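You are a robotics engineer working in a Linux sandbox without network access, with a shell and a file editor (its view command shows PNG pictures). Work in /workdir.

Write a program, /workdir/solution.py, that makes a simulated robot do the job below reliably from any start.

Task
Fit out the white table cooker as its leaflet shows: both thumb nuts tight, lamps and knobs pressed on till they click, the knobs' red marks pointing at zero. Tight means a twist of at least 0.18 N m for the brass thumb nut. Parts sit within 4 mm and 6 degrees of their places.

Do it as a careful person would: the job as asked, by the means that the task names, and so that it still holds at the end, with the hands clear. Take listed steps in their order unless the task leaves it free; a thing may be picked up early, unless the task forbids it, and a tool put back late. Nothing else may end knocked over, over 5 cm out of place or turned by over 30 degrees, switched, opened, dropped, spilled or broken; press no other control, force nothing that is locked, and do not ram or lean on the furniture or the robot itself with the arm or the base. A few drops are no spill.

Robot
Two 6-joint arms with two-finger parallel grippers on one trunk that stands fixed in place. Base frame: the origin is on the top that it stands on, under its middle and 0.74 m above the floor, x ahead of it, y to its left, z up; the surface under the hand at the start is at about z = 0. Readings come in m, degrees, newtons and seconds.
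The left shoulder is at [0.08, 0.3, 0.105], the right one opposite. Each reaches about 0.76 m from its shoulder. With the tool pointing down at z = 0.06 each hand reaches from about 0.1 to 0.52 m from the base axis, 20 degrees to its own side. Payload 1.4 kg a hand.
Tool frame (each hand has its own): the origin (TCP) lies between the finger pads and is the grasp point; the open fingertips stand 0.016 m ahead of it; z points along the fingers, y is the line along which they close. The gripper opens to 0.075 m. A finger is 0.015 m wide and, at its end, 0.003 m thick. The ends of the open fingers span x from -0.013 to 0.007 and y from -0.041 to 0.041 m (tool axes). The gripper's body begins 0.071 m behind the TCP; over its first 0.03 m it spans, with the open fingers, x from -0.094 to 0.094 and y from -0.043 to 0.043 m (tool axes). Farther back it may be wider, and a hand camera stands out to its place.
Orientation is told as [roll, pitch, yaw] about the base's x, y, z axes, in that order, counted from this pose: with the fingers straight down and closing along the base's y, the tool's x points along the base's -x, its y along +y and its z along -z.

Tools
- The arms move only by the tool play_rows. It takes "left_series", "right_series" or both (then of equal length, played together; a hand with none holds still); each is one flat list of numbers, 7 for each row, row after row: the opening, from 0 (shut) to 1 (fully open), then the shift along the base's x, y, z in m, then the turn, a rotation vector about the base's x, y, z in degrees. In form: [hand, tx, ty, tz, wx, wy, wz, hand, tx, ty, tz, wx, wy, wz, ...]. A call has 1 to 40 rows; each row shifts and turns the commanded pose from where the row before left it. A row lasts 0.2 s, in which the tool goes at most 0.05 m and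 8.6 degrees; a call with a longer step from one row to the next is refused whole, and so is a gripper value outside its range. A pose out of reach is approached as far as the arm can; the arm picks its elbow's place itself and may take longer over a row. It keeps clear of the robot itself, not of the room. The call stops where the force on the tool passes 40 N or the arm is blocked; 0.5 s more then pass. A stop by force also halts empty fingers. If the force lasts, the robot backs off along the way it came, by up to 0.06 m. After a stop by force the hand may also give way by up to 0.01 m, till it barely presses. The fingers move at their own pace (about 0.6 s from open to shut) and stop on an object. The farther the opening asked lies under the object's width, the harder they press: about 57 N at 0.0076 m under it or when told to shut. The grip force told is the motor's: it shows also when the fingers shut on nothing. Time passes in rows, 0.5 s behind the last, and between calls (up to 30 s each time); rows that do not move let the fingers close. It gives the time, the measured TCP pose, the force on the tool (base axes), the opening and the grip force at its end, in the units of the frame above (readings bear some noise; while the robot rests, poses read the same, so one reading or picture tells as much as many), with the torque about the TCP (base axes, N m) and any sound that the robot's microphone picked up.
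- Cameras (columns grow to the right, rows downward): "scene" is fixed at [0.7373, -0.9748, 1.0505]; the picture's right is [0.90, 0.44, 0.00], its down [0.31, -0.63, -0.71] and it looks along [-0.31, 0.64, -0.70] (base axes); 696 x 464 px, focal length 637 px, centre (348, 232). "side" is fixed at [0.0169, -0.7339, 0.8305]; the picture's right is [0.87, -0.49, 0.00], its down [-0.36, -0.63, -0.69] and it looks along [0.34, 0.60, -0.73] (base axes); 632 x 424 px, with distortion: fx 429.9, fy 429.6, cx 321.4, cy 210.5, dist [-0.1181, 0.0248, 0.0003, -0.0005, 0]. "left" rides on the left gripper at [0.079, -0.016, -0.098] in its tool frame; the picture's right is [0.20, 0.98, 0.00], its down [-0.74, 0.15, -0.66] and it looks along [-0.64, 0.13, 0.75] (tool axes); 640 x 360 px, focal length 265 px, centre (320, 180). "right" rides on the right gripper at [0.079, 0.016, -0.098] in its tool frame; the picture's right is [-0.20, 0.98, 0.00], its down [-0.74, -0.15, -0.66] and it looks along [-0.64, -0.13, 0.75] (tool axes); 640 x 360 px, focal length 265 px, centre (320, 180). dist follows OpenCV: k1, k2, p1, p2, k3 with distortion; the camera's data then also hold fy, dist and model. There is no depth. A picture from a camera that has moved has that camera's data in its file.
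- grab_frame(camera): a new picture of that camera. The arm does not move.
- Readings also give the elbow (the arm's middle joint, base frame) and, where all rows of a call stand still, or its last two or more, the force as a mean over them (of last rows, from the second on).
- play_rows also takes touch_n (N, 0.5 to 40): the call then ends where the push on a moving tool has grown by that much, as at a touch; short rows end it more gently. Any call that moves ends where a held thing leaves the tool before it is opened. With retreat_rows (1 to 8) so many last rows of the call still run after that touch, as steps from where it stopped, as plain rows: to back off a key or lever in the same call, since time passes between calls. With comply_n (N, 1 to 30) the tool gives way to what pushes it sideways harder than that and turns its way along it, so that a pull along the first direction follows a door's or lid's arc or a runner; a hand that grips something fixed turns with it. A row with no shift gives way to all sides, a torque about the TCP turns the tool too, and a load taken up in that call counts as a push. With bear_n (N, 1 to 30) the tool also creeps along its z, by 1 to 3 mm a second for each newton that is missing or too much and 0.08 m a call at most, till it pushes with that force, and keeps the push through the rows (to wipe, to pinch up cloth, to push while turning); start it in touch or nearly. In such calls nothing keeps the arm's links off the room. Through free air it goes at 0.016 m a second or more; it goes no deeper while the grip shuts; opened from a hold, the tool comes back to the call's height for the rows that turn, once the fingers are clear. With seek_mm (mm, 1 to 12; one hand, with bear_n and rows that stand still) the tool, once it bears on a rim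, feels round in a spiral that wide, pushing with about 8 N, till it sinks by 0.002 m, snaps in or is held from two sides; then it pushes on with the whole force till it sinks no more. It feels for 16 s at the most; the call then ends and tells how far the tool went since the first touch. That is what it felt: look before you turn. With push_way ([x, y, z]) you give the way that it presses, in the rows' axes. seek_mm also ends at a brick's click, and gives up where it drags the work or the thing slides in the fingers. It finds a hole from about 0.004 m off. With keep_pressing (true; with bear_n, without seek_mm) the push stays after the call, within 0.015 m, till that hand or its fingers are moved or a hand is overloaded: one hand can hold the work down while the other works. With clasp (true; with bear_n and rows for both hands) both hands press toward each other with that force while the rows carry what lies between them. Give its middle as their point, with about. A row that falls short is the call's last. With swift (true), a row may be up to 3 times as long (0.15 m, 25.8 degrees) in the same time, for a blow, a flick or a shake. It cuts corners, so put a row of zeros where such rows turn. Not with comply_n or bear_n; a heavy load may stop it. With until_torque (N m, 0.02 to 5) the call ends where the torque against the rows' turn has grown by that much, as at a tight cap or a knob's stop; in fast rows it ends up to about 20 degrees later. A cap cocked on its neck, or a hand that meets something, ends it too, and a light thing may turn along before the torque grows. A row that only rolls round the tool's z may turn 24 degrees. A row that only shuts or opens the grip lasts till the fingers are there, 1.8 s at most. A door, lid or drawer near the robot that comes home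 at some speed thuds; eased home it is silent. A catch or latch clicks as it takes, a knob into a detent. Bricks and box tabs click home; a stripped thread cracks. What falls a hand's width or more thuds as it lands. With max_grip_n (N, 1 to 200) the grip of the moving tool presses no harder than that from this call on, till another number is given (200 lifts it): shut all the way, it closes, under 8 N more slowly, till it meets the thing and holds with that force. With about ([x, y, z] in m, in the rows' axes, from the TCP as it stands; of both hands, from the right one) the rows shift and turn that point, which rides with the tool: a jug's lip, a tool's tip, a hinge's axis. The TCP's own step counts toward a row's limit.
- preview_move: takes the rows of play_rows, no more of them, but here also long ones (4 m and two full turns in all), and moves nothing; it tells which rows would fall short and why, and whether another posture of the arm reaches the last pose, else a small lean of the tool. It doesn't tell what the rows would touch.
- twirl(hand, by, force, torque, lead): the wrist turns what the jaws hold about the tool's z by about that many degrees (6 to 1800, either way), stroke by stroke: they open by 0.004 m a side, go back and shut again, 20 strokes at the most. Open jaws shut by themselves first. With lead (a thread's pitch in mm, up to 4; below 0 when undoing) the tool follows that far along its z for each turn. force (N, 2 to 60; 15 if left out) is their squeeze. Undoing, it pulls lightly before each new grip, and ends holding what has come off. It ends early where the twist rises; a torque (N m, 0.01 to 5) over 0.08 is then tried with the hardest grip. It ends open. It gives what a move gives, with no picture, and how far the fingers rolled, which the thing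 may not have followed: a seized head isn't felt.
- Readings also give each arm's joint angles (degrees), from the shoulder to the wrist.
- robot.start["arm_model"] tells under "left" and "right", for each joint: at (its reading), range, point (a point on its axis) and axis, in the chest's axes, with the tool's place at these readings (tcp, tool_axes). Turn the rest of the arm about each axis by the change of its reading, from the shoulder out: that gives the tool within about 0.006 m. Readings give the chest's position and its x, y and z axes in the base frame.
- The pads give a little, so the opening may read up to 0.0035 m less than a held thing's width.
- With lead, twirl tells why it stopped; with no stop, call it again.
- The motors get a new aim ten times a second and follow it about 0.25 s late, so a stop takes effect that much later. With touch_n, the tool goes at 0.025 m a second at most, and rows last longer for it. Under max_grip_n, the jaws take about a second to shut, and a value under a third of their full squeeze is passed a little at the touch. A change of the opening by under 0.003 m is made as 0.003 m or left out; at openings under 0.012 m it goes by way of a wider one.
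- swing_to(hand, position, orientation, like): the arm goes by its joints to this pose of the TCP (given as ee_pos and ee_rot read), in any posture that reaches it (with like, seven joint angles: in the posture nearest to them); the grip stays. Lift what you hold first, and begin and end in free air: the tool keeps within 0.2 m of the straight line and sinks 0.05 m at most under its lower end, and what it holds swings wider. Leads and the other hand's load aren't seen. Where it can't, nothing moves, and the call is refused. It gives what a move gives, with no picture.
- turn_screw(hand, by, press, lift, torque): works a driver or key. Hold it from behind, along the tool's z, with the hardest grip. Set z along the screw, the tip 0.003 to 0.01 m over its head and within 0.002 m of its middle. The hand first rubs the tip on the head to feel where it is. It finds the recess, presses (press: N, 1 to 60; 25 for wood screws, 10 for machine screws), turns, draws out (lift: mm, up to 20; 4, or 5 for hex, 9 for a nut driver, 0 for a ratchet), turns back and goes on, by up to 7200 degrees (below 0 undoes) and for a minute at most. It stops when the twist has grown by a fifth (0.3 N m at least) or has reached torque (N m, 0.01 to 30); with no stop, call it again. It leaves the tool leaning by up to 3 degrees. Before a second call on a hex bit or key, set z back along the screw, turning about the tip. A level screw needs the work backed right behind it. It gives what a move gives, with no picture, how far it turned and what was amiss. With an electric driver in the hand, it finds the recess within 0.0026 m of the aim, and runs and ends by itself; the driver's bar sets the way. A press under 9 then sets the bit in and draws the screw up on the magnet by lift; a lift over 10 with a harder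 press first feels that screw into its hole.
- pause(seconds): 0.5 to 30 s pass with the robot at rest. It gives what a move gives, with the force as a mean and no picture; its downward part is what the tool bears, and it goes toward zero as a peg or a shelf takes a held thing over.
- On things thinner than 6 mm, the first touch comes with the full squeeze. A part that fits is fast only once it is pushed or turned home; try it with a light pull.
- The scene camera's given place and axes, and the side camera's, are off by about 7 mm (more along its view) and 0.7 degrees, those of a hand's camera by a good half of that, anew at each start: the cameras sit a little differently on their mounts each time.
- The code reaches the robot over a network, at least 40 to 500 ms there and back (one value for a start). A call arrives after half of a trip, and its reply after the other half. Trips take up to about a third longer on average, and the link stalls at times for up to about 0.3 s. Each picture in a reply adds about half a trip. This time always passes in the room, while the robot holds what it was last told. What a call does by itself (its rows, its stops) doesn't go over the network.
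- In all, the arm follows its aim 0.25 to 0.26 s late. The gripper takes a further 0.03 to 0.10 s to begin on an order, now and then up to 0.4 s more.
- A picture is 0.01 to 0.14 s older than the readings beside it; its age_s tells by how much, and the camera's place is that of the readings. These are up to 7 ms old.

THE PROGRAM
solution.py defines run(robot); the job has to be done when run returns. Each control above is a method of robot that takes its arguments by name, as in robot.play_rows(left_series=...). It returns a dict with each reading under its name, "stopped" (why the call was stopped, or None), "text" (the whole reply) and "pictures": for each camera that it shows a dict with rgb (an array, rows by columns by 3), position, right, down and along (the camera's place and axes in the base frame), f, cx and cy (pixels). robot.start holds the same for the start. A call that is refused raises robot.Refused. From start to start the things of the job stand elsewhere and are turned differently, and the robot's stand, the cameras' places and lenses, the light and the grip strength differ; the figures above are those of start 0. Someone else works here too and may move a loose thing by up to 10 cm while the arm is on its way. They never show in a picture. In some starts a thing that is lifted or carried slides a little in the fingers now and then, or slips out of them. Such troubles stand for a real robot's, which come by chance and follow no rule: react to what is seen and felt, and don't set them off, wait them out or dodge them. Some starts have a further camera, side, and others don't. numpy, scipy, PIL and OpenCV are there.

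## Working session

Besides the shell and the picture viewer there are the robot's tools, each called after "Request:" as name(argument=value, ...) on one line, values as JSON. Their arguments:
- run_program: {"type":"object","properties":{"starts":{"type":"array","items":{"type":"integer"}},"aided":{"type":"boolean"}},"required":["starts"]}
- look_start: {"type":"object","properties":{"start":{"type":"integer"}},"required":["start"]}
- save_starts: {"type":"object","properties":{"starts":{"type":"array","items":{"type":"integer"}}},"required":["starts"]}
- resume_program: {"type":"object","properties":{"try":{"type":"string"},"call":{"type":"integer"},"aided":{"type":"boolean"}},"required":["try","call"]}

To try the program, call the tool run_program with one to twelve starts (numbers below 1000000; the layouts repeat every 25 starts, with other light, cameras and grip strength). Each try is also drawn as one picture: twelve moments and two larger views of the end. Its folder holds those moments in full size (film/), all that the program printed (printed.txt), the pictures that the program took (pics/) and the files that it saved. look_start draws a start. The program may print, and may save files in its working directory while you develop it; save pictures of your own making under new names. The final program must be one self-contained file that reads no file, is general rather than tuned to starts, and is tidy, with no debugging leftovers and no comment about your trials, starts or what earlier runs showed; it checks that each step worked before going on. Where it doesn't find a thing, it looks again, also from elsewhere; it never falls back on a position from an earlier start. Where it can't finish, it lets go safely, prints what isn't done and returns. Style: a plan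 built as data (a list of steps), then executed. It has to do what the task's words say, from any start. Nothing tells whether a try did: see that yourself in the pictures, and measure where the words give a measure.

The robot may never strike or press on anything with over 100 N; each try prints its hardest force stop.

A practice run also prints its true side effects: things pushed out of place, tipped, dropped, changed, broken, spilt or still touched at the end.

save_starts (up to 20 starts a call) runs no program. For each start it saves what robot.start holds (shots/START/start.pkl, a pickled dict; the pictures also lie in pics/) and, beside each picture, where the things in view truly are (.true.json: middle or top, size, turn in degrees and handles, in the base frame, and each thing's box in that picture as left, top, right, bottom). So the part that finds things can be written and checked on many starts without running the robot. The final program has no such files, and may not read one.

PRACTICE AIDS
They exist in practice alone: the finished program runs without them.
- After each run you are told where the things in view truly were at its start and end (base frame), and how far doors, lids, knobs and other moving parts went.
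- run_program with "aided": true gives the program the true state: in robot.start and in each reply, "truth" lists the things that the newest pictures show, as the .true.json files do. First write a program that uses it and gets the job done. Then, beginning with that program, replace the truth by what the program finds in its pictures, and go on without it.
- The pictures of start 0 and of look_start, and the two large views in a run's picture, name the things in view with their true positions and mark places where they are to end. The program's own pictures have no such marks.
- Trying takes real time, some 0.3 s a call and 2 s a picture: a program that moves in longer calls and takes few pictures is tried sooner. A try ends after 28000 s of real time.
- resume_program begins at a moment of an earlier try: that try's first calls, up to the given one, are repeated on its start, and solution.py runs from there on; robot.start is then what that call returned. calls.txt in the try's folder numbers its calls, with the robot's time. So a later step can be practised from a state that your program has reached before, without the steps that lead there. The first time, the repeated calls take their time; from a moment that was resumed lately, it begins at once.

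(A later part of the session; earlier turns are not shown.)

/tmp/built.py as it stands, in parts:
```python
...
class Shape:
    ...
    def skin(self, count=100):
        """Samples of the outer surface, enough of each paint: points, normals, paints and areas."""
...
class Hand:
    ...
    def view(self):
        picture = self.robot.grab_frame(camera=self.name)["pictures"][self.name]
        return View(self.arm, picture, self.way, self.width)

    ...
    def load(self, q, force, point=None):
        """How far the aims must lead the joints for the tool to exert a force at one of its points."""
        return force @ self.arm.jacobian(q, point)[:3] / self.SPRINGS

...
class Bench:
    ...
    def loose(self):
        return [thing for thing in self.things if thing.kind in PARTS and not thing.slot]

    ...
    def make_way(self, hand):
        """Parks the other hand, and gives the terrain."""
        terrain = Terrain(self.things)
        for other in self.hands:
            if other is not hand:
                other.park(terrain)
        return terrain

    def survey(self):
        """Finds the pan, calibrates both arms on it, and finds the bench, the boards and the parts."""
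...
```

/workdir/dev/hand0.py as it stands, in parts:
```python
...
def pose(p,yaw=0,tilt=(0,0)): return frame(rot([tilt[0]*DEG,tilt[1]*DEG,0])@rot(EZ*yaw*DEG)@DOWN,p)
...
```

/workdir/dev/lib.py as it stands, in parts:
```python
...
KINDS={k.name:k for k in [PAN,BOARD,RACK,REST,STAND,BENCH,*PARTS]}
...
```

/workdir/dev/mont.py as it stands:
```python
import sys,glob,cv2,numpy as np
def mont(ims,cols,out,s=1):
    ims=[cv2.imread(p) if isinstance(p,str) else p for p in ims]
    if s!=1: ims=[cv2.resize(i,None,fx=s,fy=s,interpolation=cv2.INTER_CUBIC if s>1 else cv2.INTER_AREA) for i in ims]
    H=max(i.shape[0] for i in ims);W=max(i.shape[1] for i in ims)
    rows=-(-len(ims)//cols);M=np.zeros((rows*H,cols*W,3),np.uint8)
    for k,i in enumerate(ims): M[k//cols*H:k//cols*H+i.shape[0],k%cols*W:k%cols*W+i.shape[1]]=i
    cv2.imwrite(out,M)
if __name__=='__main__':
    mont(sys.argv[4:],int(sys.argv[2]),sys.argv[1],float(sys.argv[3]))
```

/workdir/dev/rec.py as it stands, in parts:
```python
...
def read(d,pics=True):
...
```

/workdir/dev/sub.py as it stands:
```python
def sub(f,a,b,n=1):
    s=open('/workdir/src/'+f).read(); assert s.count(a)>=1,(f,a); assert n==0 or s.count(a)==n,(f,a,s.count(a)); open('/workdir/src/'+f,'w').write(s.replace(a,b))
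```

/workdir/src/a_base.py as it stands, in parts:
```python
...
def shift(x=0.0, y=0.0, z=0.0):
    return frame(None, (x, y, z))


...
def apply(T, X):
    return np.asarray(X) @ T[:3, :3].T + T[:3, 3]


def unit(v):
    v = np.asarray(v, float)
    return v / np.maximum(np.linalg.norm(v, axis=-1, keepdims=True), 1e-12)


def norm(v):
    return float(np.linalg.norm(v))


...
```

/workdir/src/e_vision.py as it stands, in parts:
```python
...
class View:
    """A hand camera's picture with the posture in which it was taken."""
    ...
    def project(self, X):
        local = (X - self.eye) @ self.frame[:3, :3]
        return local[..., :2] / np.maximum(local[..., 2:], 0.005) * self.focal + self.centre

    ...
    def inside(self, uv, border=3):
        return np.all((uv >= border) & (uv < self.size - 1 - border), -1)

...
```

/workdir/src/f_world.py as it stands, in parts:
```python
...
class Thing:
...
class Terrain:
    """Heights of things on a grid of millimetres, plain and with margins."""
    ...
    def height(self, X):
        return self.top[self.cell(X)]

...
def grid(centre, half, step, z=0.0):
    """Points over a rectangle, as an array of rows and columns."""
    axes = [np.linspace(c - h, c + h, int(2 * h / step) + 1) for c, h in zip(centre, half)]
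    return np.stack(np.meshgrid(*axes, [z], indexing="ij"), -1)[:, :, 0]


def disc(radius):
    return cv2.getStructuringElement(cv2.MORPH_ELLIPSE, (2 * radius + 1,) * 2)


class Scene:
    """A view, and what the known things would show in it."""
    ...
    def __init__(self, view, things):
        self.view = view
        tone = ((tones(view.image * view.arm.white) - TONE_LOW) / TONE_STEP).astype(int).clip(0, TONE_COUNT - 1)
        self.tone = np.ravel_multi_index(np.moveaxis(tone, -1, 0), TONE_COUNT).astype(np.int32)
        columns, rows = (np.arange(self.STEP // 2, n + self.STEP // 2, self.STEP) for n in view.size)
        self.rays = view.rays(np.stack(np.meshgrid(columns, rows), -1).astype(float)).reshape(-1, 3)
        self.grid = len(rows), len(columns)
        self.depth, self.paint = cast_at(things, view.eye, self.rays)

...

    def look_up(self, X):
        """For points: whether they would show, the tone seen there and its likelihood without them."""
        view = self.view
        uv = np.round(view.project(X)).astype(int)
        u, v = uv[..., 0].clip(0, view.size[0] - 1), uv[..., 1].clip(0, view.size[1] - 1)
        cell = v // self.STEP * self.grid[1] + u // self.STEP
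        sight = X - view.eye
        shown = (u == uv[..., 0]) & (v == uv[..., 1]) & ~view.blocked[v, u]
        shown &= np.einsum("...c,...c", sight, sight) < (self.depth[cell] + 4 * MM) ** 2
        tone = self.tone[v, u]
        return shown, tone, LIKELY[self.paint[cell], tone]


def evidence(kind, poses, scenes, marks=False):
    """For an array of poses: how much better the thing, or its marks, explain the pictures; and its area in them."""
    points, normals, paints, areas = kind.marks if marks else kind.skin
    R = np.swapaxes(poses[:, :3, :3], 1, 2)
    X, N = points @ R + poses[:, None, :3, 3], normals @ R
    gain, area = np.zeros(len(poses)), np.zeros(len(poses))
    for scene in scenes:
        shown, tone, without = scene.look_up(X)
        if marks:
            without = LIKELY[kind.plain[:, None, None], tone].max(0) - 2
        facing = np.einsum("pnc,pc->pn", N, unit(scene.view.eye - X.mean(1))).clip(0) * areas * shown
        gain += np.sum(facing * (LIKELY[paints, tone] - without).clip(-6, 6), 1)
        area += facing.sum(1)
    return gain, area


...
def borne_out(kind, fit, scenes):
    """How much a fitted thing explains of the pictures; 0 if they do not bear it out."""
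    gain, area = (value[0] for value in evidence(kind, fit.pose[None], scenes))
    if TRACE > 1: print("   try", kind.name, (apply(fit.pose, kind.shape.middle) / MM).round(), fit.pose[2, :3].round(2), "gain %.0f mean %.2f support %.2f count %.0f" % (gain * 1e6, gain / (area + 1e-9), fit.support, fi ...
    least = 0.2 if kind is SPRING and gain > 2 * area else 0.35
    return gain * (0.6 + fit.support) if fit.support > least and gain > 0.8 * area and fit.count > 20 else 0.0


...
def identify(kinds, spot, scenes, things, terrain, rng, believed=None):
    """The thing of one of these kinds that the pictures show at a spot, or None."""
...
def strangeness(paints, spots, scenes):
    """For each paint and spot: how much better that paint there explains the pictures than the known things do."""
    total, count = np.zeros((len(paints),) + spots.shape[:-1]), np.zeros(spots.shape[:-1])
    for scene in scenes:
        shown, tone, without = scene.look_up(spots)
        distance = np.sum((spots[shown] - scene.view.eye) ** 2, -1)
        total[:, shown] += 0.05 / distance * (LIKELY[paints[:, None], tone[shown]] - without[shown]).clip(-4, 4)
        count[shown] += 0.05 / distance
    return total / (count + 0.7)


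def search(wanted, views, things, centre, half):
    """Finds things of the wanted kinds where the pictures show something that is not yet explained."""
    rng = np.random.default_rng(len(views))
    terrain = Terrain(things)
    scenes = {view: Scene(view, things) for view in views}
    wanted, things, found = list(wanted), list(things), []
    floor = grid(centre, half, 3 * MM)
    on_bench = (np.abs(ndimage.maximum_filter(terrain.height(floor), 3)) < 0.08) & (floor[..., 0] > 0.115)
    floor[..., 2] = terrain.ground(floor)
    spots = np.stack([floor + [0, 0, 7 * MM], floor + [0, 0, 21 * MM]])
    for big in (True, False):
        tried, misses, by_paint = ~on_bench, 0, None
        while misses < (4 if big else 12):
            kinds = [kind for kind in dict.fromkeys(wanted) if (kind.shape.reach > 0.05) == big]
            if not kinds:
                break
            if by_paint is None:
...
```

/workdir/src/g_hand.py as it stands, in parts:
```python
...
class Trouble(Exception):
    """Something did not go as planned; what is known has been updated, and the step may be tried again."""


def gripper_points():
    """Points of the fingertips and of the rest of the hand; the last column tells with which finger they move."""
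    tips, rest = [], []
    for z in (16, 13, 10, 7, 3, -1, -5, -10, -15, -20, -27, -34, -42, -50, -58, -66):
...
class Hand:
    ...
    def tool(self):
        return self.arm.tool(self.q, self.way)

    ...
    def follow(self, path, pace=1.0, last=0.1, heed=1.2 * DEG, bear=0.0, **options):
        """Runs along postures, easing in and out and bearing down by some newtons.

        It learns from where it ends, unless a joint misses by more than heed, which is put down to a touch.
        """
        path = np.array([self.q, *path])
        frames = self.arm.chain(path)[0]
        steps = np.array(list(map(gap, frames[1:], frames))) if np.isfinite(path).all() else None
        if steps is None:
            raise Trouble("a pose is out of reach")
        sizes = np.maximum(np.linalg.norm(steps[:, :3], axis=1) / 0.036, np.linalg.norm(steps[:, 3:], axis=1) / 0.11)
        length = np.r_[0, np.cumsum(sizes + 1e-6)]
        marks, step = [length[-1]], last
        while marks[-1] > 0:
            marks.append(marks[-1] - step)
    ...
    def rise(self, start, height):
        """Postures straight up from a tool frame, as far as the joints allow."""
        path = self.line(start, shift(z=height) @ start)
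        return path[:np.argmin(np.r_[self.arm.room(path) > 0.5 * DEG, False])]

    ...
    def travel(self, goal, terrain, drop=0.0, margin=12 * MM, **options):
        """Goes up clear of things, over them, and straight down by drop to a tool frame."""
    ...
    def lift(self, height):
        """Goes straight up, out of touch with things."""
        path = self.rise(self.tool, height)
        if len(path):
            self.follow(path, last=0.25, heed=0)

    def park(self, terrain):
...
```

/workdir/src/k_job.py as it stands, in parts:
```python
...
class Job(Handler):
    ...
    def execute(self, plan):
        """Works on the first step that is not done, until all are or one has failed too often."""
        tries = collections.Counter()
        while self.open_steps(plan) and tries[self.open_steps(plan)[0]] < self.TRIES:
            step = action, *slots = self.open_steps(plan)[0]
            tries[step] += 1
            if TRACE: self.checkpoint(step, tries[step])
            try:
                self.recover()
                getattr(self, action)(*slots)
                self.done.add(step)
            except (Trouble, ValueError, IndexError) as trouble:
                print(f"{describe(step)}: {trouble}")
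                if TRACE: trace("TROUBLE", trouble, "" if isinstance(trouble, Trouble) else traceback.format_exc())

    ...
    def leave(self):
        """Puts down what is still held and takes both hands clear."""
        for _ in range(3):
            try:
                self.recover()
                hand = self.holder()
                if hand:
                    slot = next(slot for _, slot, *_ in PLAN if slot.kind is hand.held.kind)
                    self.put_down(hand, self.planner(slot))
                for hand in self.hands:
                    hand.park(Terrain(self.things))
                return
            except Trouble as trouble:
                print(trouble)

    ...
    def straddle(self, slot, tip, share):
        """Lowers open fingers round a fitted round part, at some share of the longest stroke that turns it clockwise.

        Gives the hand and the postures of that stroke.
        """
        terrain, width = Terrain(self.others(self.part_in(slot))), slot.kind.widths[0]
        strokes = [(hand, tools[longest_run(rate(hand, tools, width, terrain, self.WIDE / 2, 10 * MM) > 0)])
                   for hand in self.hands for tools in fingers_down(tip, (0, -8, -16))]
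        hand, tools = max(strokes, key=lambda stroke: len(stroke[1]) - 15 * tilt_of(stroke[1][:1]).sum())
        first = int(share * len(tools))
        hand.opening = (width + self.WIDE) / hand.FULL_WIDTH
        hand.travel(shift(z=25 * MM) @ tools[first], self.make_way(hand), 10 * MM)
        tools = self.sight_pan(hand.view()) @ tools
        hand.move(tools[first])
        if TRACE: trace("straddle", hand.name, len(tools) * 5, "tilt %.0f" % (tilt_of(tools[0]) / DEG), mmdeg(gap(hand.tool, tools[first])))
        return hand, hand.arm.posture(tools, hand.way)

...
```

View /workdir/v/a.png

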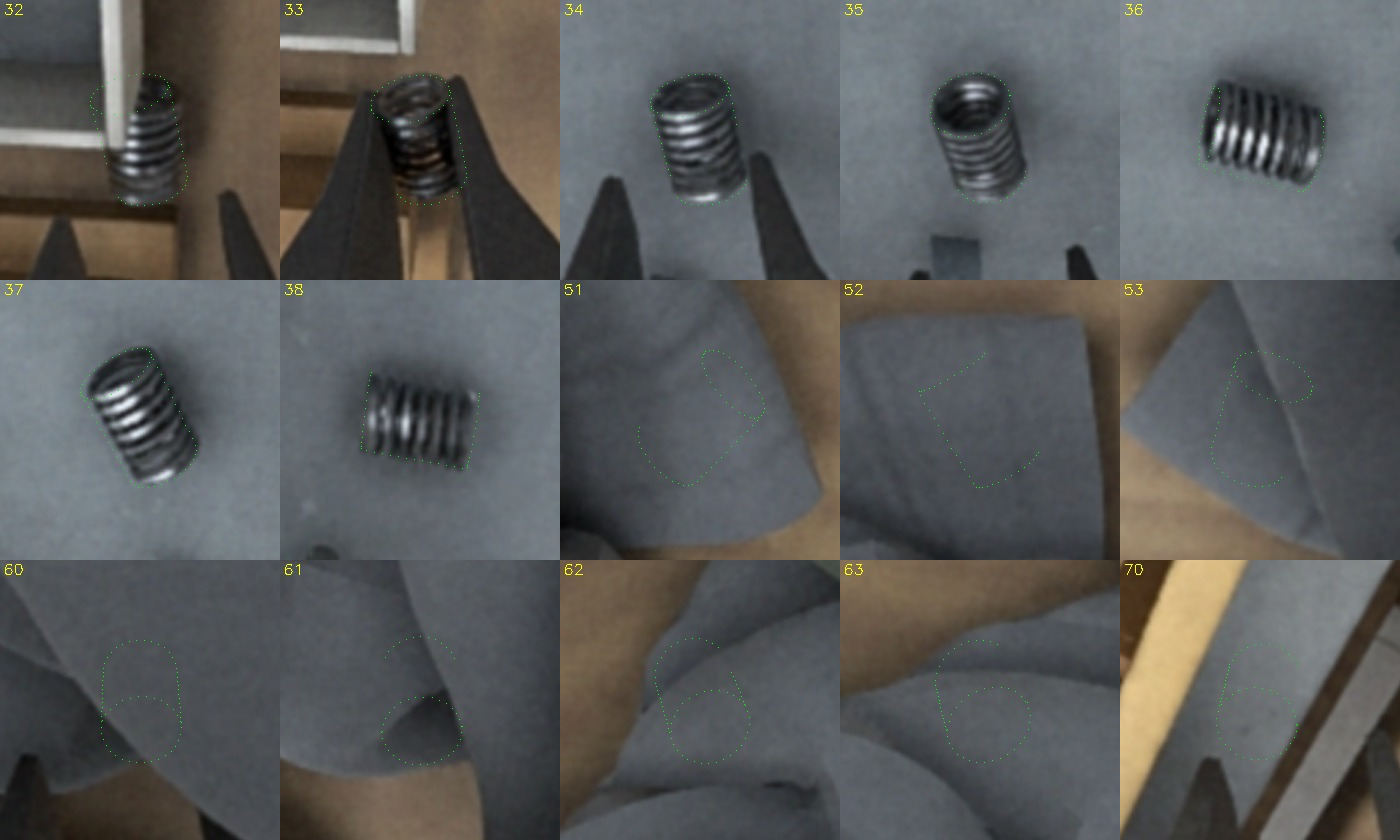

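```bash
cd /workdir; export OMP_NUM_THREADS=1; cat dev/rec.py | head -40; sed -n 1,75p src/c_shape.py; ls runs/024_start118 | head -30; ls runs/024_start118/pics | tail -3
```

```text
# logging wrapper round the robot (development only)
import pickle,cv2,numpy as np,time
class Log:
    def __init__(s,robot,path='log.pkl'):
        s._r=robot;s.start=robot.start;s.Refused=robot.Refused;s._f=open(path,'wb');s.n=0;s._put('start',{},robot.start)
    def _put(s,n,k,r):
        r=dict(r)
        if 'pictures' in r: r['pictures']={c:{**p,'rgb':cv2.imencode('.png',np.asarray(p['rgb']),[cv2.IMWRITE_PNG_COMPRESSION,1])[1]} for c,p in r['pictures'].items()}
        pickle.dump((n,k,r),s._f);s._f.flush()
    def note(s,**k): s._put('note',k,{})
    def __getattr__(s,n):
        def f(**k):
            try: r=getattr(s._r,n)(**k)
            except s.Refused as e: s._put(n,k,{'refused':str(e)});raise
            s.n+=1;s._put(n,k,r);return r
        return f
def read(d,pics=True):
    out=[]
    with open(d+'/log.pkl','rb') as f:
        while True:
            try: n,k,r=pickle.load(f)
            except Exception: break
            if pics:
                for p in r.get('pictures',{}).values(): p['rgb']=cv2.imdecode(p['rgb'],1)
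            out.append((n,k,r))
    return out


# ------------------------------------------------------------------------------------------------
# Paints, and shapes made of painted convex solids
# ------------------------------------------------------------------------------------------------

# Usual colour; spread of log brightness, of warmth (red to blue) and of greenness; warmth gained with brightness.
PAINTS = {
    "table": ((105, 88, 70), 0.34, 0.06, 0.020, -0.02),
    "board": ((133, 108, 80), 0.36, 0.07, 0.020, -0.05),
    "edge": ((80, 60, 40), 0.35, 0.10, 0.022, 0.0),
    "bore": ((33, 24, 17), 0.45, 0.30, 0.080, 0.2),
    "room": ((135, 135, 133), 0.35, 0.09, 0.025, 0.0),
    "finger": ((52, 52, 51), 0.35, 0.05, 0.018, 0.0),
    "rim": ((190, 190, 185), 0.22, 0.04, 0.015, -0.06),
    "wall": ((104, 102, 96), 0.28, 0.08, 0.015, -0.1),
    "floor": ((110, 118, 124), 0.20, 0.025, 0.013, -0.03),
    "black": ((29, 28, 27), 0.38, 0.12, 0.025, 0.05),
    "steel": ((77, 84, 88), 0.25, 0.07, 0.015, 0.1),
    "shine": ((135, 137, 137), 0.33, 0.07, 0.015, 0.0),
    "mirror": ((102, 87, 68), 0.36, 0.20, 0.025, -0.1),
    "plate": ((125, 130, 133), 0.33, 0.07, 0.018, 0.0),
    "spring": ((70, 68, 68), 0.42, 0.12, 0.020, -0.1),
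    "yellow": ((160, 134, 40), 0.36, 0.20, 0.045, -0.25),
    "brass": ((132, 103, 35), 0.40, 0.20, 0.04, -0.4),
    "white": ((160, 158, 152), 0.33, 0.06, 0.015, -0.15),
    "ceramic": ((122, 117, 107), 0.36, 0.06, 0.015, -0.12),
    "lid": ((114, 108, 101), 0.28, 0.04, 0.015, -0.12),
    "case": ((34, 29, 24), 0.28, 0.13, 0.025, 0.0),
    "blue": ((74, 96, 142), 0.34, 0.18, 0.028, 0.5),
    "red": ((180, 59, 51), 0.28, 0.16, 0.06, -0.55),
    "orange": ((203, 141, 46), 0.24, 0.20, 0.035, -0.7),
    "amber": ((125, 78, 14), 0.36, 0.30, 0.07, -0.1),
    "ruby": ((115, 38, 26), 0.34, 0.20, 0.08, -0.2),
    "ring": ((168, 169, 174), 0.20, 0.03, 0.013, -0.05),
    "coil": ((105, 106, 110), 0.33, 0.03, 0.015, 0.0),
    "liner": ((75, 74, 75), 0.33, 0.08, 0.016, 0.0),
    "panel": ((68, 68, 71), 0.32, 0.04, 0.016, 0.0),
}
PAINT = {name: k for k, name in enumerate(PAINTS)}
COLOUR, SHADE, WARMTH, GREENNESS, WARMING = (np.array(column, float) for column in zip(*PAINTS.values()))


class Solid:
    """A convex solid between two rings of corners, with a paint for its sides and one for its top."""

    def __init__(self, low, high, paint, top=None, smooth=False, step=1.5 * MM, hollow=False):
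        self.low, self.high = np.array(low, float), np.array(high, float)
        self.paint, self.top, self.smooth, self.step, self.hollow = paint, top or paint, smooth, step, hollow

    def at(self, T):
        return Solid(apply(T, self.low), apply(T, self.high), self.paint, self.top, self.smooth, self.step)


def box(x, y, z, paint, **options):
    """A box from its ranges in millimetres."""
    ring = [(x[0], y[0]), (x[1], y[0]), (x[1], y[1]), (x[0], y[1])]
    low, high = (np.array([(a, b, c) for a, b in ring]) * MM for c in z)
    return Solid(low, high, paint, **options)


def drum(radius, z, paint, centre=(0, 0), taper=0.0, sides=16, **options):
    """An upright cylinder, cone or (with few sides) prism; millimetres."""
    a = np.arange(sides) * 2 * math.pi / sides
    smooth = sides > 8
    grow = 2 / (1 + math.cos(math.pi / sides)) if smooth else 1
    low, high = (np.c_[centre[0] + r * grow * np.cos(a), centre[1] + r * grow * np.sin(a), np.full(sides, c)] * MM
                 for r, c in zip((radius, radius - taper), z))
    return Solid(low, high, paint, smooth=smooth, **options)


def hoop(inner, outer, z, paint, sides=32, **options):
    """A ring wall made of wedges; millimetres."""
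    a = math.pi / sides
    grow = 2 / (1 + math.cos(a))
calls.txt
ck_00.pkl
ck_01.pkl
ck_02.pkl
ck_03.pkl
ck_04.pkl
ck_05.pkl
ck_end.pkl
dbg
film
film.png
log.pkl
pics
printed.txt
solution.py
survey.pkl
trace.txt
446_right.png
448_right.json
448_right.png
```

```bash
cd /workdir; export OMP_NUM_THREADS=1; cat > dev/r1.py <<'E'
from lib import *
def rough(view):
    L=np.log(view.image.mean(-1,dtype=np.float32)+12)
    return cv2.GaussianBlur(np.abs(L-cv2.GaussianBlur(L,(0,0),1.5)),(0,0),1.5)
for d in sorted(glob.glob('runs/024_start*')+glob.glob('runs/022_start*')):
    fixed,views,_=pickle.load(open(d+'/survey.pkl','rb'));job,_=pickle.load(open(d+'/ck_00.pkl','rb'))
    sp=[t for t in job.things if t.kind is SPRING];S=collections.defaultdict(list);F=[];Tb=[]
    for v in views[:15]:
        R=rough(v);sc=Scene(v,[t for t in job.things if t.kind is not SPRING])
        for t in sp:
            X=apply(t.pose,SPRING.skin[0]);N=SPRING.skin[1]@t.pose[:3,:3].T
            shown=sc.look_up(X)[0]&(N@unit(v.eye-t.middle)>.3)
            if shown.sum()>15:
                uv=np.round(v.project(X[shown])).astype(int);S[int(norm(v.eye-t.middle)/.06)]+=list(R[uv[:,1],uv[:,0]])
        Rg=R[1::3,1::3].ravel()[:len(sc.paint)] if R[1::3,1::3].shape==sc.grid else cv2.resize(R,sc.grid[::-1],interpolation=cv2.INTER_NEAREST).ravel()
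        bl=cv2.resize(v.blocked.astype(np.uint8),sc.grid[::-1],interpolation=cv2.INTER_NEAREST)>0
        for L,p in((F,'floor'),(Tb,'board')):
            m=cv2.erode((sc.paint==PAINT[p]).reshape(sc.grid).astype(np.uint8)&~bl,np.ones((5,5),np.uint8)).ravel()>0;L+=list(Rg[m])
    pc=lambda a,q:np.percentile(a,q).round(3)
    print(d[-3:],' '.join('d%d %s'%(k*6,pc(S[k],[10,50])) for k in sorted(S) if k<6),'floor',pc(F,[50,95]),'board',pc(Tb,[50,95]))
E
python3 dev/r1.py
```

```text
100 d18 [0.058 0.097] d24 [0.056 0.091] d30 [0.062 0.09 ] floor [0.004 0.008] board [0.004 0.069]
101 d18 [0.051 0.094] d24 [0.053 0.09 ] d30 [0.054 0.087] floor [0.004 0.009] board [0.005 0.048]
102 d18 [0.054 0.1  ] d24 [0.047 0.09 ] d30 [0.044 0.087] floor [0.005 0.008] board [0.004 0.014]
103 d18 [0.056 0.109] d24 [0.055 0.102] d30 [0.054 0.087] floor [0.003 0.007] board [0.004 0.016]
104 d18 [0.068 0.144] d24 [0.073 0.148] d30 [0.071 0.12 ] floor [0.008 0.014] board [0.008 0.054]
105 d18 [0.064 0.111] d24 [0.069 0.113] d30 [0.069 0.105] floor [0.005 0.009] board [0.005 0.051]
106 d18 [0.068 0.107] d24 [0.061 0.101] d30 [0.058 0.09 ] floor [0.004 0.007] board [0.004 0.027]
107 d18 [0.072 0.175] d24 [0.078 0.129] d30 [0.076 0.125] floor [0.005 0.009] board [0.005 0.01 ]
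108 d18 [0.075 0.128] d24 [0.076 0.137] d30 [0.095 0.131] floor [0.007 0.012] board [0.007 0.014]
109 d18 [0.057 0.101] d24 [0.05 0.09] d30 [0.053 0.084] floor [0.003 0.007] board [0.004 0.037]
110 d18 [0.074 0.134] d24 [0.079 0.113] d30 [0.083 0.115] floor [0.005 0.01 ] board [0.005 0.086]
111 d18 [0.046 0.082] d24 [0.05  0.082] d30 [0.05  0.077] floor [0.004 0.008] board [0.004 0.02 ]
112 d18 [0.027 0.072] d24 [0.039 0.079] d30 [0.044 0.073] floor [0.007 0.011] board [0.006 0.023]
113 d18 [0.059 0.113] d24 [0.056 0.095] d30 [0.061 0.097] floor [0.004 0.008] board [0.005 0.058]
114 d18 [0.061 0.105] d24 [0.067 0.111] d30 [0.081 0.113] floor [0.004 0.009] board [0.005 0.025]
115 d18 [0.09  0.165] d24 [0.087 0.148] d30 [0.098 0.144] floor [0.006 0.012] board [0.006 0.041]
116 d18 [0.084 0.155] d24 [0.097 0.146] d30 [0.095 0.13 ] floor [0.007 0.012] board [0.007 0.055]
117 d18 [0.079 0.161] d24 [0.097 0.162] d30 [0.11  0.168] floor [0.007 0.013] board [0.007 0.072]
118 d18 [0.065 0.106] d24 [0.067 0.109] d30 [0.063 0.112] floor [0.008 0.013] board [0.007 0.03 ]
```

```bash
cd /workdir; export OMP_NUM_THREADS=1; grep -n "look_up" src/*.py dev/*.py | cut -c1-140; python3 - <<'E'
import sys; sys.path.insert(0,'dev')
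from sub import sub
sub('f_world.py','''        columns, rows = (np.arange(self.STEP''','''        light = np.log(view.image.mean(-1, dtype=np.float32) + 12)
        self.rough = cv2.GaussianBlur(np.abs(light - cv2.GaussianBlur(light, (0, 0), 1.5)), (0, 0), 1.5) > 0.025
        columns, rows = (np.arange(self.STEP''')
sub('f_world.py','''    def look_up(self, X):
        """For points: whether they would show, the tone seen there and its likelihood without them."""
''','''    def look_up(self, X, paints, plain=None):
        """For points: whether they would show, and how much better paints there explain the picture.

        They are held against the known things, or else against plain paints. A spring must also look ribbed.
        """
''')
sub('f_world.py','''        tone = self.tone[v, u]
        return shown, tone, LIKELY[self.paint[cell], tone]
''','''        tone, known = self.tone[v, u], self.paint[cell]
        without = LIKELY[known, tone] if plain is None else LIKELY[plain[:, None, None], tone].max(0) - 2
        ribs = np.where(self.rough[v, u], 2 * (known == PAINT["floor"]), -9).astype(np.float32)
        return shown, LIKELY[paints, tone] + ribs * (paints == PAINT["spring"]) - without
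''')
sub('f_world.py','''        shown, tone, without = scene.look_up(X)
        if marks:
            without = LIKELY[kind.plain[:, None, None], tone].max(0) - 2
''','''        shown, better = scene.look_up(X, paints, kind.plain if marks else None)
''')
sub('f_world.py','''(LIKELY[paints, tone] - without).clip(-6, 6), 1)''','''better.clip(-6, 6), 1)''')
sub('f_world.py','''        shown, tone, without = scene.look_up(spots)
        distance = np.sum((spots[shown] - scene.view.eye) ** 2, -1)
        total[:, shown] += 0.05 / distance * (LIKELY[paints[:, None], tone[shown]] - without[shown]).clip(-4, 4)
        count[shown] += 0.05 / distance
''','''        framed = scene.view.inside(scene.view.project(spots), 0)
        shown, better = scene.look_up(spots[framed], paints[:, None])
        weight = 0.05 * shown / np.sum((spots[framed] - scene.view.eye) ** 2, -1)
        total[:, framed] += weight * better.clip(-4, 4)
        count[framed] += weight
''')
sub('f_world.py','''    on_bench = (np.abs(ndimage.maximum_filter(terrain.height(floor), 3)) < 0.08) & (floor[..., 0] > 0.115)
''','''    on_bench = np.abs(ndimage.maximum_filter(terrain.height(floor), 3)) < 0.08
    on_bench &= (floor[..., 0] > 0.115) & (np.abs(floor[..., 1]) < 0.65)
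''')
sub('g_hand.py','''        path = np.array([self.q, *path])
        frames''','''        if not len(path):
            return
        path = np.array([self.q, *np.clip(path, JOINT_LOW, JOINT_HIGH)])
        frames''')
sub('g_hand.py','''        path = self.rise(self.tool, height)
        if len(path):
            self.follow(path, last=0.25, heed=0)
''','''        self.follow(self.rise(self.tool, height), last=0.25, heed=0)
''')
sub('k_job.py','''        hand.travel(shift(z=25 * MM) @ tools[first], self.make_way(hand), 10 * MM)
''','''        hand.travel(hand.arm.tool(hand.rise(tools[first], 25 * MM)[-1], hand.way), self.make_way(hand), 10 * MM)
''')
sub('k_job.py','''            except (Trouble, ValueError, IndexError) as trouble:''','''            except FAULTS as trouble:''')
sub('k_job.py','''            except Trouble as trouble:
                print(trouble)''','''            except FAULTS as trouble:
                print(trouble)''')
sub('k_job.py','''        except Trouble as trouble:
            print(trouble)''','''        except FAULTS as trouble:
            print(trouble)''')
sub('g_hand.py','''the step may be tried again."""

''','''the step may be tried again."""


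FAULTS = Trouble, ValueError, IndexError

''')
E
ls dev; sed -n 1,40p dev/s2.py
```

```text
src/f_world.py:107:    def look_up(self, X):
src/f_world.py:127:        shown, tone, without = scene.look_up(X)
src/f_world.py:315:        shown, tone, without = scene.look_up(spots)
dev/r1.py:12:            shown=sc.look_up(X)[0]&(N@unit(v.eye-t.middle)>.3)
__pycache__
ba.py
ba2.py
build.py
bun.py
bun2.py
c2.py
cal.py
cfg.json
data.py
drive.py
e14.py
exp14.py
exp7.py
fing.py
fric.pkl
fric.py
hand0.py
jl.py
kfit.py
kfit2.py
kfit3.py
kin0.py
l1.py
lib.py
m.py
mont.py
p.py
p1.py
pan0.py
q1.py
q2.py
q3.py
q4.py
q5.py
q6.py
r1.py
r2.py
r3.py
rec.py
s1.py
s2.py
s2.sh
s3.py
show.py
st2.py
st3.py
stats.py
sub.py
sv.py
t.sh
t1.py
t10.py
t11.py
t2.py
t3.py
t4.py
t5.py
t6.py
t7.py
t8.py
t9.py
txt.py
v7.py
x1.py
x2.py
x_nudge.py
from sv import *
args=[a for a in sys.argv[1:] if a!='v'];lib.TRACE=1+('v' in sys.argv)
RES={}
for s in list(map(int,args)) or ALLS:
    th,views=world(s);pan=th[0].pose;M=to_true(s,pan);t=time.time()
    want=[PANEL,*[ELEMENT,REGULATOR,NUT,KNOB]*2,*[SPRING]*6,*LAMPS.values(),CAPACITOR,TERMINAL]
    F=search(want,views,th,pan[:2,3]+[-0.03,0],(.23,.56));RES[s]=[(f.kind.name,f.pose) for f in F]
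    for f in F: want.remove(f.kind)
    print(s,'%.1fs'%(time.time()-t),'missing',[k.name for k in want]);TR=truths(s);errs=[]
    mid=lambda f:f.middle if f.kind is not ELEMENT else apply(f.pose,[-.012,0,.0145])
    pairs=[(m,np.array(min(TR,key=lambda t:norm(t['centre']-m))['centre'])) for m in (apply(M,mid(f)) for f in F)];pairs=[p for p in pairs if norm(p[0]-p[1])<.007]
    c=apply(M,pan[:3,3]);a=np.median([np.cross(p-c,q-p)[2]/norm(p-c)**2 for p,q in pairs]);M=shift(*c)@turn(EZ,a)@shift(*-c)@M
    for f in F:
        m=apply(M,f.middle if f.kind is not ELEMENT else apply(f.pose,[-.012,0,.0145]));tr=min(TR,key=lambda t:norm(t['centre']-m));e=(m-tr['centre'])/MM;tilt=math.acos(f.pose[2,2].clip(-1,1))/DEG
        line='  %-16s'%f.kind.name+str((m/MM).round())+' tilt %.0f yaw %.0f'%(tilt,yaw_of(M@f.pose)/DEG)+' sup %.2f mean %.1f'%(f.support,f.mean)
        if norm(e)<18:
            t2=min(tilt,180-tilt) if f.kind in(SPRING,CAPACITOR) else tilt
            dy=wrap(yaw_of(M@f.pose)-(tr['yaw']-(180 if f.kind is ELEMENT else 90))*DEG,2*math.pi/(2 if f.kind in(CAPACITOR,TERMINAL) else 1))/DEG if tr['tilt']<5 and not f.kind.spins else 0
            errs.append(e)
            if f.support<.5 or norm(e)>2.5 or abs(t2-tr['tilt'])>5 or abs(dy)>6 or f.kind.name.split()[-1] not in tr['name']: print(line,'BAD',tr['name'],e.round(1),tr['tilt'],round(dy))
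        elif f.kind not in(NUT,KNOB,*LAMPS.values()): print(line,'FALSE')
        elif tilt>1 or f.support<.55: print(line)
    pickle.dump(RES[s],open(f'/tmp/RES{s}.pkl','wb'))
```

```bash
cd /workdir; export OMP_NUM_THREADS=1; cat > dev/r4.py <<'E'
# re-run the survey's search and compare with what the run had found
from lib import *
import lib
for d in sys.argv[1:]:
    d=glob.glob('runs/'+d)[0]
    fixed,views,_=pickle.load(open(d+'/survey.pkl','rb'));job,_=pickle.load(open(d+'/ck_00.pkl','rb'));t=time.time()
    th=[Thing(KINDS[n],p) for n,p in fixed];F=search(PARTS,views,th,th[0].pose[:2,3]-(.03,0),(.23,.56))
    old=job.loose();want=list(PARTS)
    for f in F: want.remove(f.kind)
    near=lambda a,L:[b for b in L if b.kind is a.kind and norm(a.middle-b.middle)<.004]
    print(d[-3:],'%.0fs'%(time.time()-t),'missing',[k.name for k in want],'new',[(f.kind.name,(f.middle/MM).round()) for f in F if not near(f,old)],'gone',[(f.kind.name,(f.middle/MM).round()) for f in old if not near(f,F)],flush=True)
E
cat > dev/r5.py <<'E'
from lib import *
import lib
from rec import read
lib.TRACE=2
job,_=pickle.load(open('runs/024_start118/ck_05.pkl','rb'));L=read('runs/024_start118');h=job.hands[0];print(h.name)
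def views(a,b): return [View(h.arm,r['pictures']['right'],np.zeros(6),L[i-1][2]['right_grip_width']) for i,(n,k,r) in enumerate(L) if a<=i<=b and n=='grab_frame']
oth=[t for t in job.things if t.kind is not SPRING or t.slot]
V=views(175,180);print(len(V))
f=identify([SPRING],np.array([.331,-.146,.015]),{v:Scene(v,oth) for v in V},oth,Terrain(oth),np.random.default_rng(0));print(f and f.middle)
for a,b,c in((181,192,(.323,-.143)),(193,204,(.391,-.369)),(211,222,(.272,-.557)),(231,242,(.215,-.644)),(370,381,(.391,-.369))):
    print(c,[f.middle for f in search([SPRING],views(a,b),oth,np.array(c),(.13,.17))])
E
(python3 dev/r4.py '024*109' '024*110' '024*111' '024*112' '024*113' '024*114' '024*115' '024*116' '024*117' '024*118' > /tmp/r4.txt 2>&1 &); python3 dev/r5.py | cut -c1-150 | tail -60;  python3 dev/r4.py '022*100' '022*101' '022*102' '022*103' '022*104' '022*105' '022*106' '022*107' '022*108'; cat /tmp/r4.txt
```

```text
peak [ 281. -580.   21.] 2.6 None
   try support spring [ 280. -590.   10.] [0. 0. 1.] gain 3134 mean 3.27 support 0.03 count 143
   try support spring [ 281. -591.    7.] [1. 0. 0.] gain 2728 mean 2.84 support 0.02 count 113
peak [ 266. -586.   21.] 2.5 None
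   try support spring [ 291. -589.    7.] [ 1. -0. -0.] gain 3313 mean 3.34 support 0.05 count 158
   try support spring [ 285. -589.   10.] [-0.  0.  1.] gain 3511 mean 3.67 support 0.04 count 118
peak [ 275. -598.   21.] 2.5 None
   try support spring [ 377. -571.    7.] [1. 0. 0.] gain 825 mean 0.85 support 0.02 count 123
   try support spring [ 371. -574.   10.] [0. 0. 1.] gain 430 mean 0.48 support 0.02 count 172
peak [ 372. -568.   21.] 2.2 None
   try support spring [ 406. -559.    7.] [ 1.  0. -0.] gain 999 mean 3.02 support 0.26 count 47
   try support spring [ 408. -556.   10.] [-0.  0.  1.] gain 683 mean 2.21 support 0.14 count 48
peak [ 402. -559.    7.] 1.9 support spring
(0.272, -0.557) [array([ 0.406, -0.559,  0.007])]
   try support spring [ 292. -591.    7.] [ 1. -0.  0.] gain 1578 mean 1.64 support 0.02 count 153
   try support spring [ 290. -591.   10.] [-0.  0.  1.] gain 1088 mean 1.27 support 0.02 count 169
peak [ 294. -585.    7.] 0.8 None
   try support spring [ 272. -607.    7.] [1. 0. 0.] gain 1017 mean 0.80 support 0.03 count 216
   try support spring [ 263. -605.   10.] [0. 0. 1.] gain 420 mean 0.37 support 0.02 count 159
peak [ 269. -612.    7.] 0.9 None
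   try support spring [ 296. -588.    7.] [ 1. -0. -0.] gain 1863 mean 1.96 support 0.01 count 106
   try support spring [ 296. -590.   10.] [-0. -0.  1.] gain 996 mean 1.15 support 0.02 count 99
peak [ 303. -579.    7.] 0.8 None
   try support spring [ 214. -620.   10.] [-0.  0.  1.] gain 126 mean 0.15 support 0.03 count 113
   try support spring [ 215. -619.    7.] [1. 0. 0.] gain -264 mean -0.28 support 0.03 count 112
peak [ 227. -609.   21.] 0.9 None
   try support spring [ 274. -605.    7.] [ 1. -0. -0.] gain 1374 mean 1.06 support 0.02 count 184
   try support spring [ 295. -590.   10.] [0. 0. 1.] gain 624 mean 0.61 support 0.03 count 153
peak [ 285. -594.    7.] 0.7 None
   try support spring [ 242. -621.    7.] [1. 0. 0.] gain 432 mean 0.34 support 0.03 count 222
   try support spring [ 241. -616.   10.] [-0.  0.  1.] gain 504 mean 0.44 support 0.02 count 148
peak [ 245. -609.   21.] 0.8 None
peak [ 242. -588.   21.] 0.7 None
   try support spring [ 342. -621.    7.] [ 1.  0. -0.] gain -151 mean -0.19 support 0.02 count 75
peak [ 330. -618.   21.] 0.6 None
   try support spring [ 213. -644.    7.] [ 1.   -0.01  0.  ] gain 369 mean 0.34 support 0.27 count 127
   try support spring [ 209. -639.   10.] [-0.  0.  1.] gain 738 mean 0.74 support 0.09 count 126
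peak [ 206. -646.   21.] 0.5 None
(0.215, -0.644) []
   try support spring [ 358. -543.    7.] [ 1. -0. -0.] gain 3688 mean 2.97 support 0.15 count 127
   try support spring [ 359. -544.   10.] [-0.  0.  1.] gain 3833 mean 2.97 support 0.16 count 167
peak [ 349. -539.    7.] 2.9 None
   try support spring [ 362. -544.   10.] [ 0. -0.  1.] gain 3828 mean 2.95 support 0.17 count 139
   try support spring [ 359. -544.    7.] [ 1. -0. -0.] gain 3662 mean 2.97 support 0.17 count 133
peak [ 367. -539.   21.] 3.2 None
   try support spring [ 285. -544.    7.] [ 1.  0. -0.] gain 1206 mean 1.86 support 0.10 count 65
   try support spring [ 301. -553.   10.] [-0. -0.  1.] gain 812 mean 2.12 support 0.11 count 47
peak [ 294. -539.   21.] 2.6 None
   try support spring [ 279. -540.    7.] [ 1. -0.  0.] gain 900 mean 1.36 support 0.24 count 68
peak [ 273. -539.    7.] 2.3 None
   try support spring [ 357. -544.    7.] [ 1.  0. -0.] gain 3998 mean 3.10 support 0.10 count 145
   try support spring [ 361. -543.   10.] [ 0. -0.  1.] gain 3819 mean 2.97 support 0.16 count 213
peak [ 358. -533.   21.] 2.7 None
   try support spring [ 370. -554.    7.] [1.   0.01 0.  ] gain 2548 mean 2.75 support 0.11 count 115
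   try support spring [ 367. -549.   10.] [0. 0. 1.] gain 2681 mean 2.76 support 0.11 count 145
peak [ 376. -539.   21.] 2.5 None
   try support spring [ 353. -541.    7.] [1.   0.01 0.  ] gain 2774 mean 2.82 support 0.20 count 154
   try support spring [ 356. -543.   10.] [ 0. -0.  1.] gain 2727 mean 2.78 support 0.18 count 163
peak [ 340. -536.    7.] 1.7 support spring
(0.391, -0.369) [array([ 0.353, -0.541,  0.007])]
100 64s missing [] new [] gone []
101 64s missing [] new [] gone []
102 62s missing [] new [] gone []
103 48s missing [] new [] gone []
104 50s missing [] new [] gone []
105 57s missing [] new [] gone []
106 61s missing [] new [] gone []
107 51s missing [] new [] gone []
108 68s missing [] new [] gone []
109 61s missing [] new [] gone []
110 56s missing [] new [] gone []
111 64s missing [] new [] gone []
112 47s missing [] new [] gone []
113 52s missing [] new [] gone []
114 68s missing [] new [] gone []
115 53s missing [] new [] gone []
116 46s missing [] new [] gone []
117 64s missing [] new [] gone []
```

```bash
cd /workdir; export OMP_NUM_THREADS=1; python3 - <<'E'
import re
s=open('dev/r1.py').read()
s=s.replace("return cv2.GaussianBlur(np.abs(L-cv2.GaussianBlur(L,(0,0),1.5)),(0,0),1.5)","return cv2.GaussianBlur(cv2.morphologyEx(L,cv2.MORPH_CLOSE,disc(2))-cv2.morphologyEx(L,cv2.MORPH_OPEN,disc(2)),(0,0),1.5)")
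s=s.replace("sc.look_up(X)[0]","sc.look_up(X,SPRING.skin[2])[0]").replace("pc(S[k],[10,50])","pc(S[k],[10,25,50])")
s+='''
from rec import read
L=read('runs/024_start118');job,_=pickle.load(open('runs/024_start118/ck_05.pkl','rb'));ims=[]
for i in (167,174,184,216,374,376):
    while L[i][0]!='grab_frame': i+=1
    v=View(job.hands[0].arm,L[i][2]['pictures']['right'],np.zeros(6),.02);R=rough(v);im=bgr(v.image).copy();im[R>.06,2]=255;ims.append(im)
cv2.imwrite('v/a.png',np.vstack([np.hstack(ims[k:k+2]) for k in (0,2,4)]))
'''
open('dev/r1.py','w').write(s)
E
python3 dev/r1.py
```

```text
100 d18 [0.071 0.102 0.155] d24 [0.058 0.09  0.149] d30 [0.074 0.105 0.152] floor [0.005 0.011] board [0.004 0.073]
101 d18 [0.047 0.076 0.131] d24 [0.056 0.099 0.149] d30 [0.059 0.098 0.137] floor [0.007 0.013] board [0.004 0.039]
102 d18 [0.059 0.103 0.17 ] d24 [0.044 0.077 0.135] d30 [0.052 0.082 0.126] floor [0.008 0.014] board [0.005 0.014]
103 d18 [0.074 0.102 0.183] d24 [0.068 0.11  0.189] d30 [0.068 0.101 0.144] floor [0.005 0.011] board [0.003 0.014]
104 d18 [0.106 0.216 0.339] d24 [0.084 0.17  0.309] d30 [0.109 0.153 0.244] floor [0.017 0.028] board [0.013 0.05 ]
105 d18 [0.075 0.125 0.206] d24 [0.087 0.135 0.186] d30 [0.095 0.142 0.201] floor [0.008 0.015] board [0.006 0.037]
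106 d18 [0.065 0.135 0.197] d24 [0.069 0.109 0.173] d30 [0.064 0.107 0.152] floor [0.005 0.011] board [0.004 0.017]
107 d18 [0.115 0.249 0.395] d24 [0.101 0.172 0.259] d30 [0.119 0.172 0.244] floor [0.008 0.016] board [0.006 0.015]
108 d18 [0.075 0.155 0.283] d24 [0.125 0.188 0.276] d30 [0.127 0.171 0.244] floor [0.014 0.024] board [0.011 0.023]
109 d18 [0.05  0.076 0.133] d24 [0.054 0.089 0.149] d30 [0.065 0.098 0.142] floor [0.005 0.01 ] board [0.003 0.028]
110 d18 [0.099 0.159 0.251] d24 [0.102 0.146 0.212] d30 [0.107 0.161 0.222] floor [0.008 0.016] board [0.006 0.108]
111 d18 [0.045 0.077 0.122] d24 [0.043 0.082 0.13 ] d30 [0.057 0.082 0.125] floor [0.007 0.013] board [0.004 0.016]
112 d18 [0.033 0.074 0.111] d24 [0.035 0.066 0.122] d30 [0.044 0.069 0.108] floor [0.014 0.022] board [0.009 0.021]
113 d18 [0.08  0.125 0.181] d24 [0.052 0.086 0.15 ] d30 [0.067 0.102 0.149] floor [0.008 0.014] board [0.005 0.052]
114 d18 [0.091 0.127 0.183] d24 [0.086 0.13  0.196] d30 [0.1   0.153 0.203] floor [0.007 0.014] board [0.004 0.021]
115 d18 [0.149 0.223 0.322] d24 [0.127 0.206 0.31 ] d30 [0.163 0.215 0.285] floor [0.012 0.021] board [0.008 0.032]
116 d18 [0.113 0.191 0.284] d24 [0.15  0.221 0.3  ] d30 [0.129 0.186 0.251] floor [0.014 0.024] board [0.011 0.05 ]
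117 d18 [0.116 0.211 0.314] d24 [0.144 0.221 0.332] d30 [0.138 0.226 0.333] floor [0.015 0.025] board [0.012 0.067]
118 d18 [0.09  0.131 0.189] d24 [0.103 0.135 0.188] d30 [0.093 0.144 0.196] floor [0.015 0.026] board [0.012 0.03 ]
```

View /workdir/v/a.png

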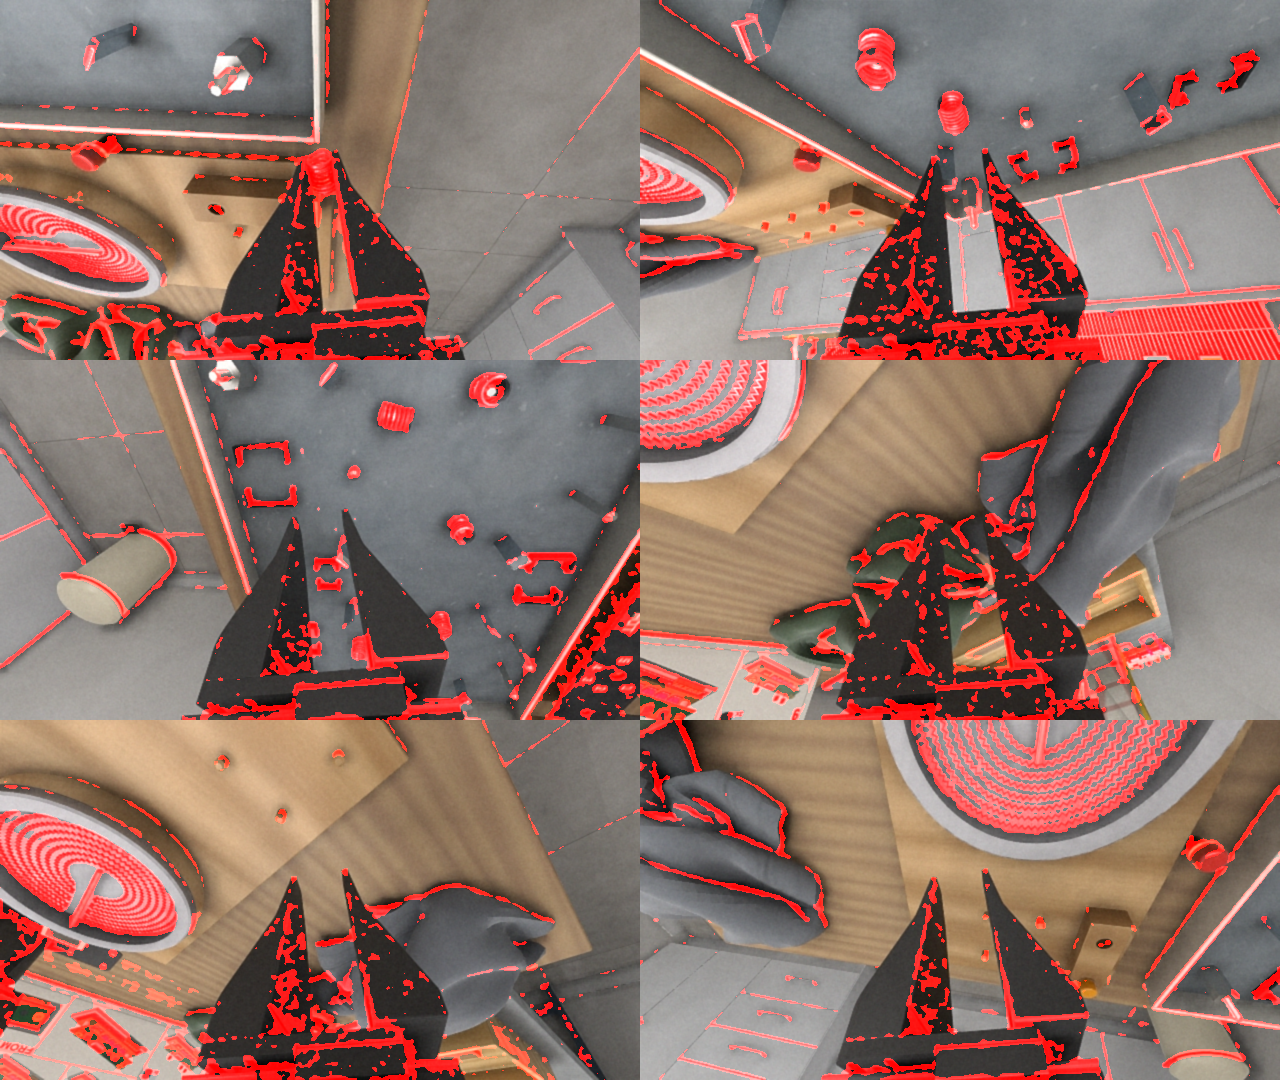

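```bash
cd /workdir; export OMP_NUM_THREADS=1; python3 - <<'E'
import sys; sys.path.insert(0,'dev')
from sub import sub
sub('f_world.py','''        self.rough = cv2.GaussianBlur(np.abs(light - cv2.GaussianBlur(light, (0, 0), 1.5)), (0, 0), 1.5) > 0.025
''','''        ripple = cv2.morphologyEx(light, cv2.MORPH_CLOSE, disc(2)) - cv2.morphologyEx(light, cv2.MORPH_OPEN, disc(2))
        self.rough = cv2.GaussianBlur(ripple, (0, 0), 1.5) > 0.048
''')
sub('f_world.py','2 * (known == PAINT["floor"]), -9)','3 * (known == PAINT["floor"]), -12)')
sub('f_world.py','least = 0.2 if kind is SPRING and gain > 2 * area','least = 0.2 if kind is SPRING and gain > 3 * area')
E
(python3 dev/r4.py '024*109' '024*110' '024*111' '024*112' '024*113' '024*114'  '024*117' '024*118' > /tmp/r4.txt 2>&1 &); python3 dev/r5.py | cut -c1-150 | grep -v "^peak.*None" | awk '!/try/ || $(NF-2)>0.2';  python3 dev/r4.py '022*100' '022*101' '022*102'  '022*104' '022*106' '024*115' '024*116'; cat /tmp/r4.txt
```

```text
right
3
   try support spring [ 324. -142.   15.] [ 1.    0.05 -0.  ] gain 3261 mean 3.44 support 0.66 count 144
[ 0.324 -0.142  0.015]
   try support spring [ 324. -143.   15.] [ 1.   -0.01 -0.  ] gain 3769 mean 3.07 support 0.75 count 181
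   try support spring [ 322. -142.   18.] [ 0. -0.  1.] gain 2483 mean 2.44 support 0.40 count 172
peak [ 329. -141.   15.] 2.5 support spring
(0.323, -0.143) [array([ 0.324, -0.143,  0.015])]
(0.391, -0.369) []
(0.272, -0.557) []
(0.215, -0.644) []
   try support spring [ 426. -207.   15.] [ 1. -0.  0.] gain 157 mean 0.95 support 0.35 count 59
peak [ 436. -199.   15.] 1.3 support spring
(0.391, -0.369) [array([ 0.426, -0.207,  0.015])]
100 59s missing [] new [] gone []
101 64s missing [] new [] gone []
102 64s missing [] new [] gone []
104 45s missing [] new [] gone []
106 60s missing [] new [] gone []
115 47s missing [] new [] gone []
116 43s missing [] new [] gone []
109 61s missing [] new [] gone []
110 70s missing [] new [] gone []
111 70s missing [] new [] gone []
112 51s missing [] new [] gone []
113 56s missing [] new [] gone []
114 64s missing [] new [] gone []
```

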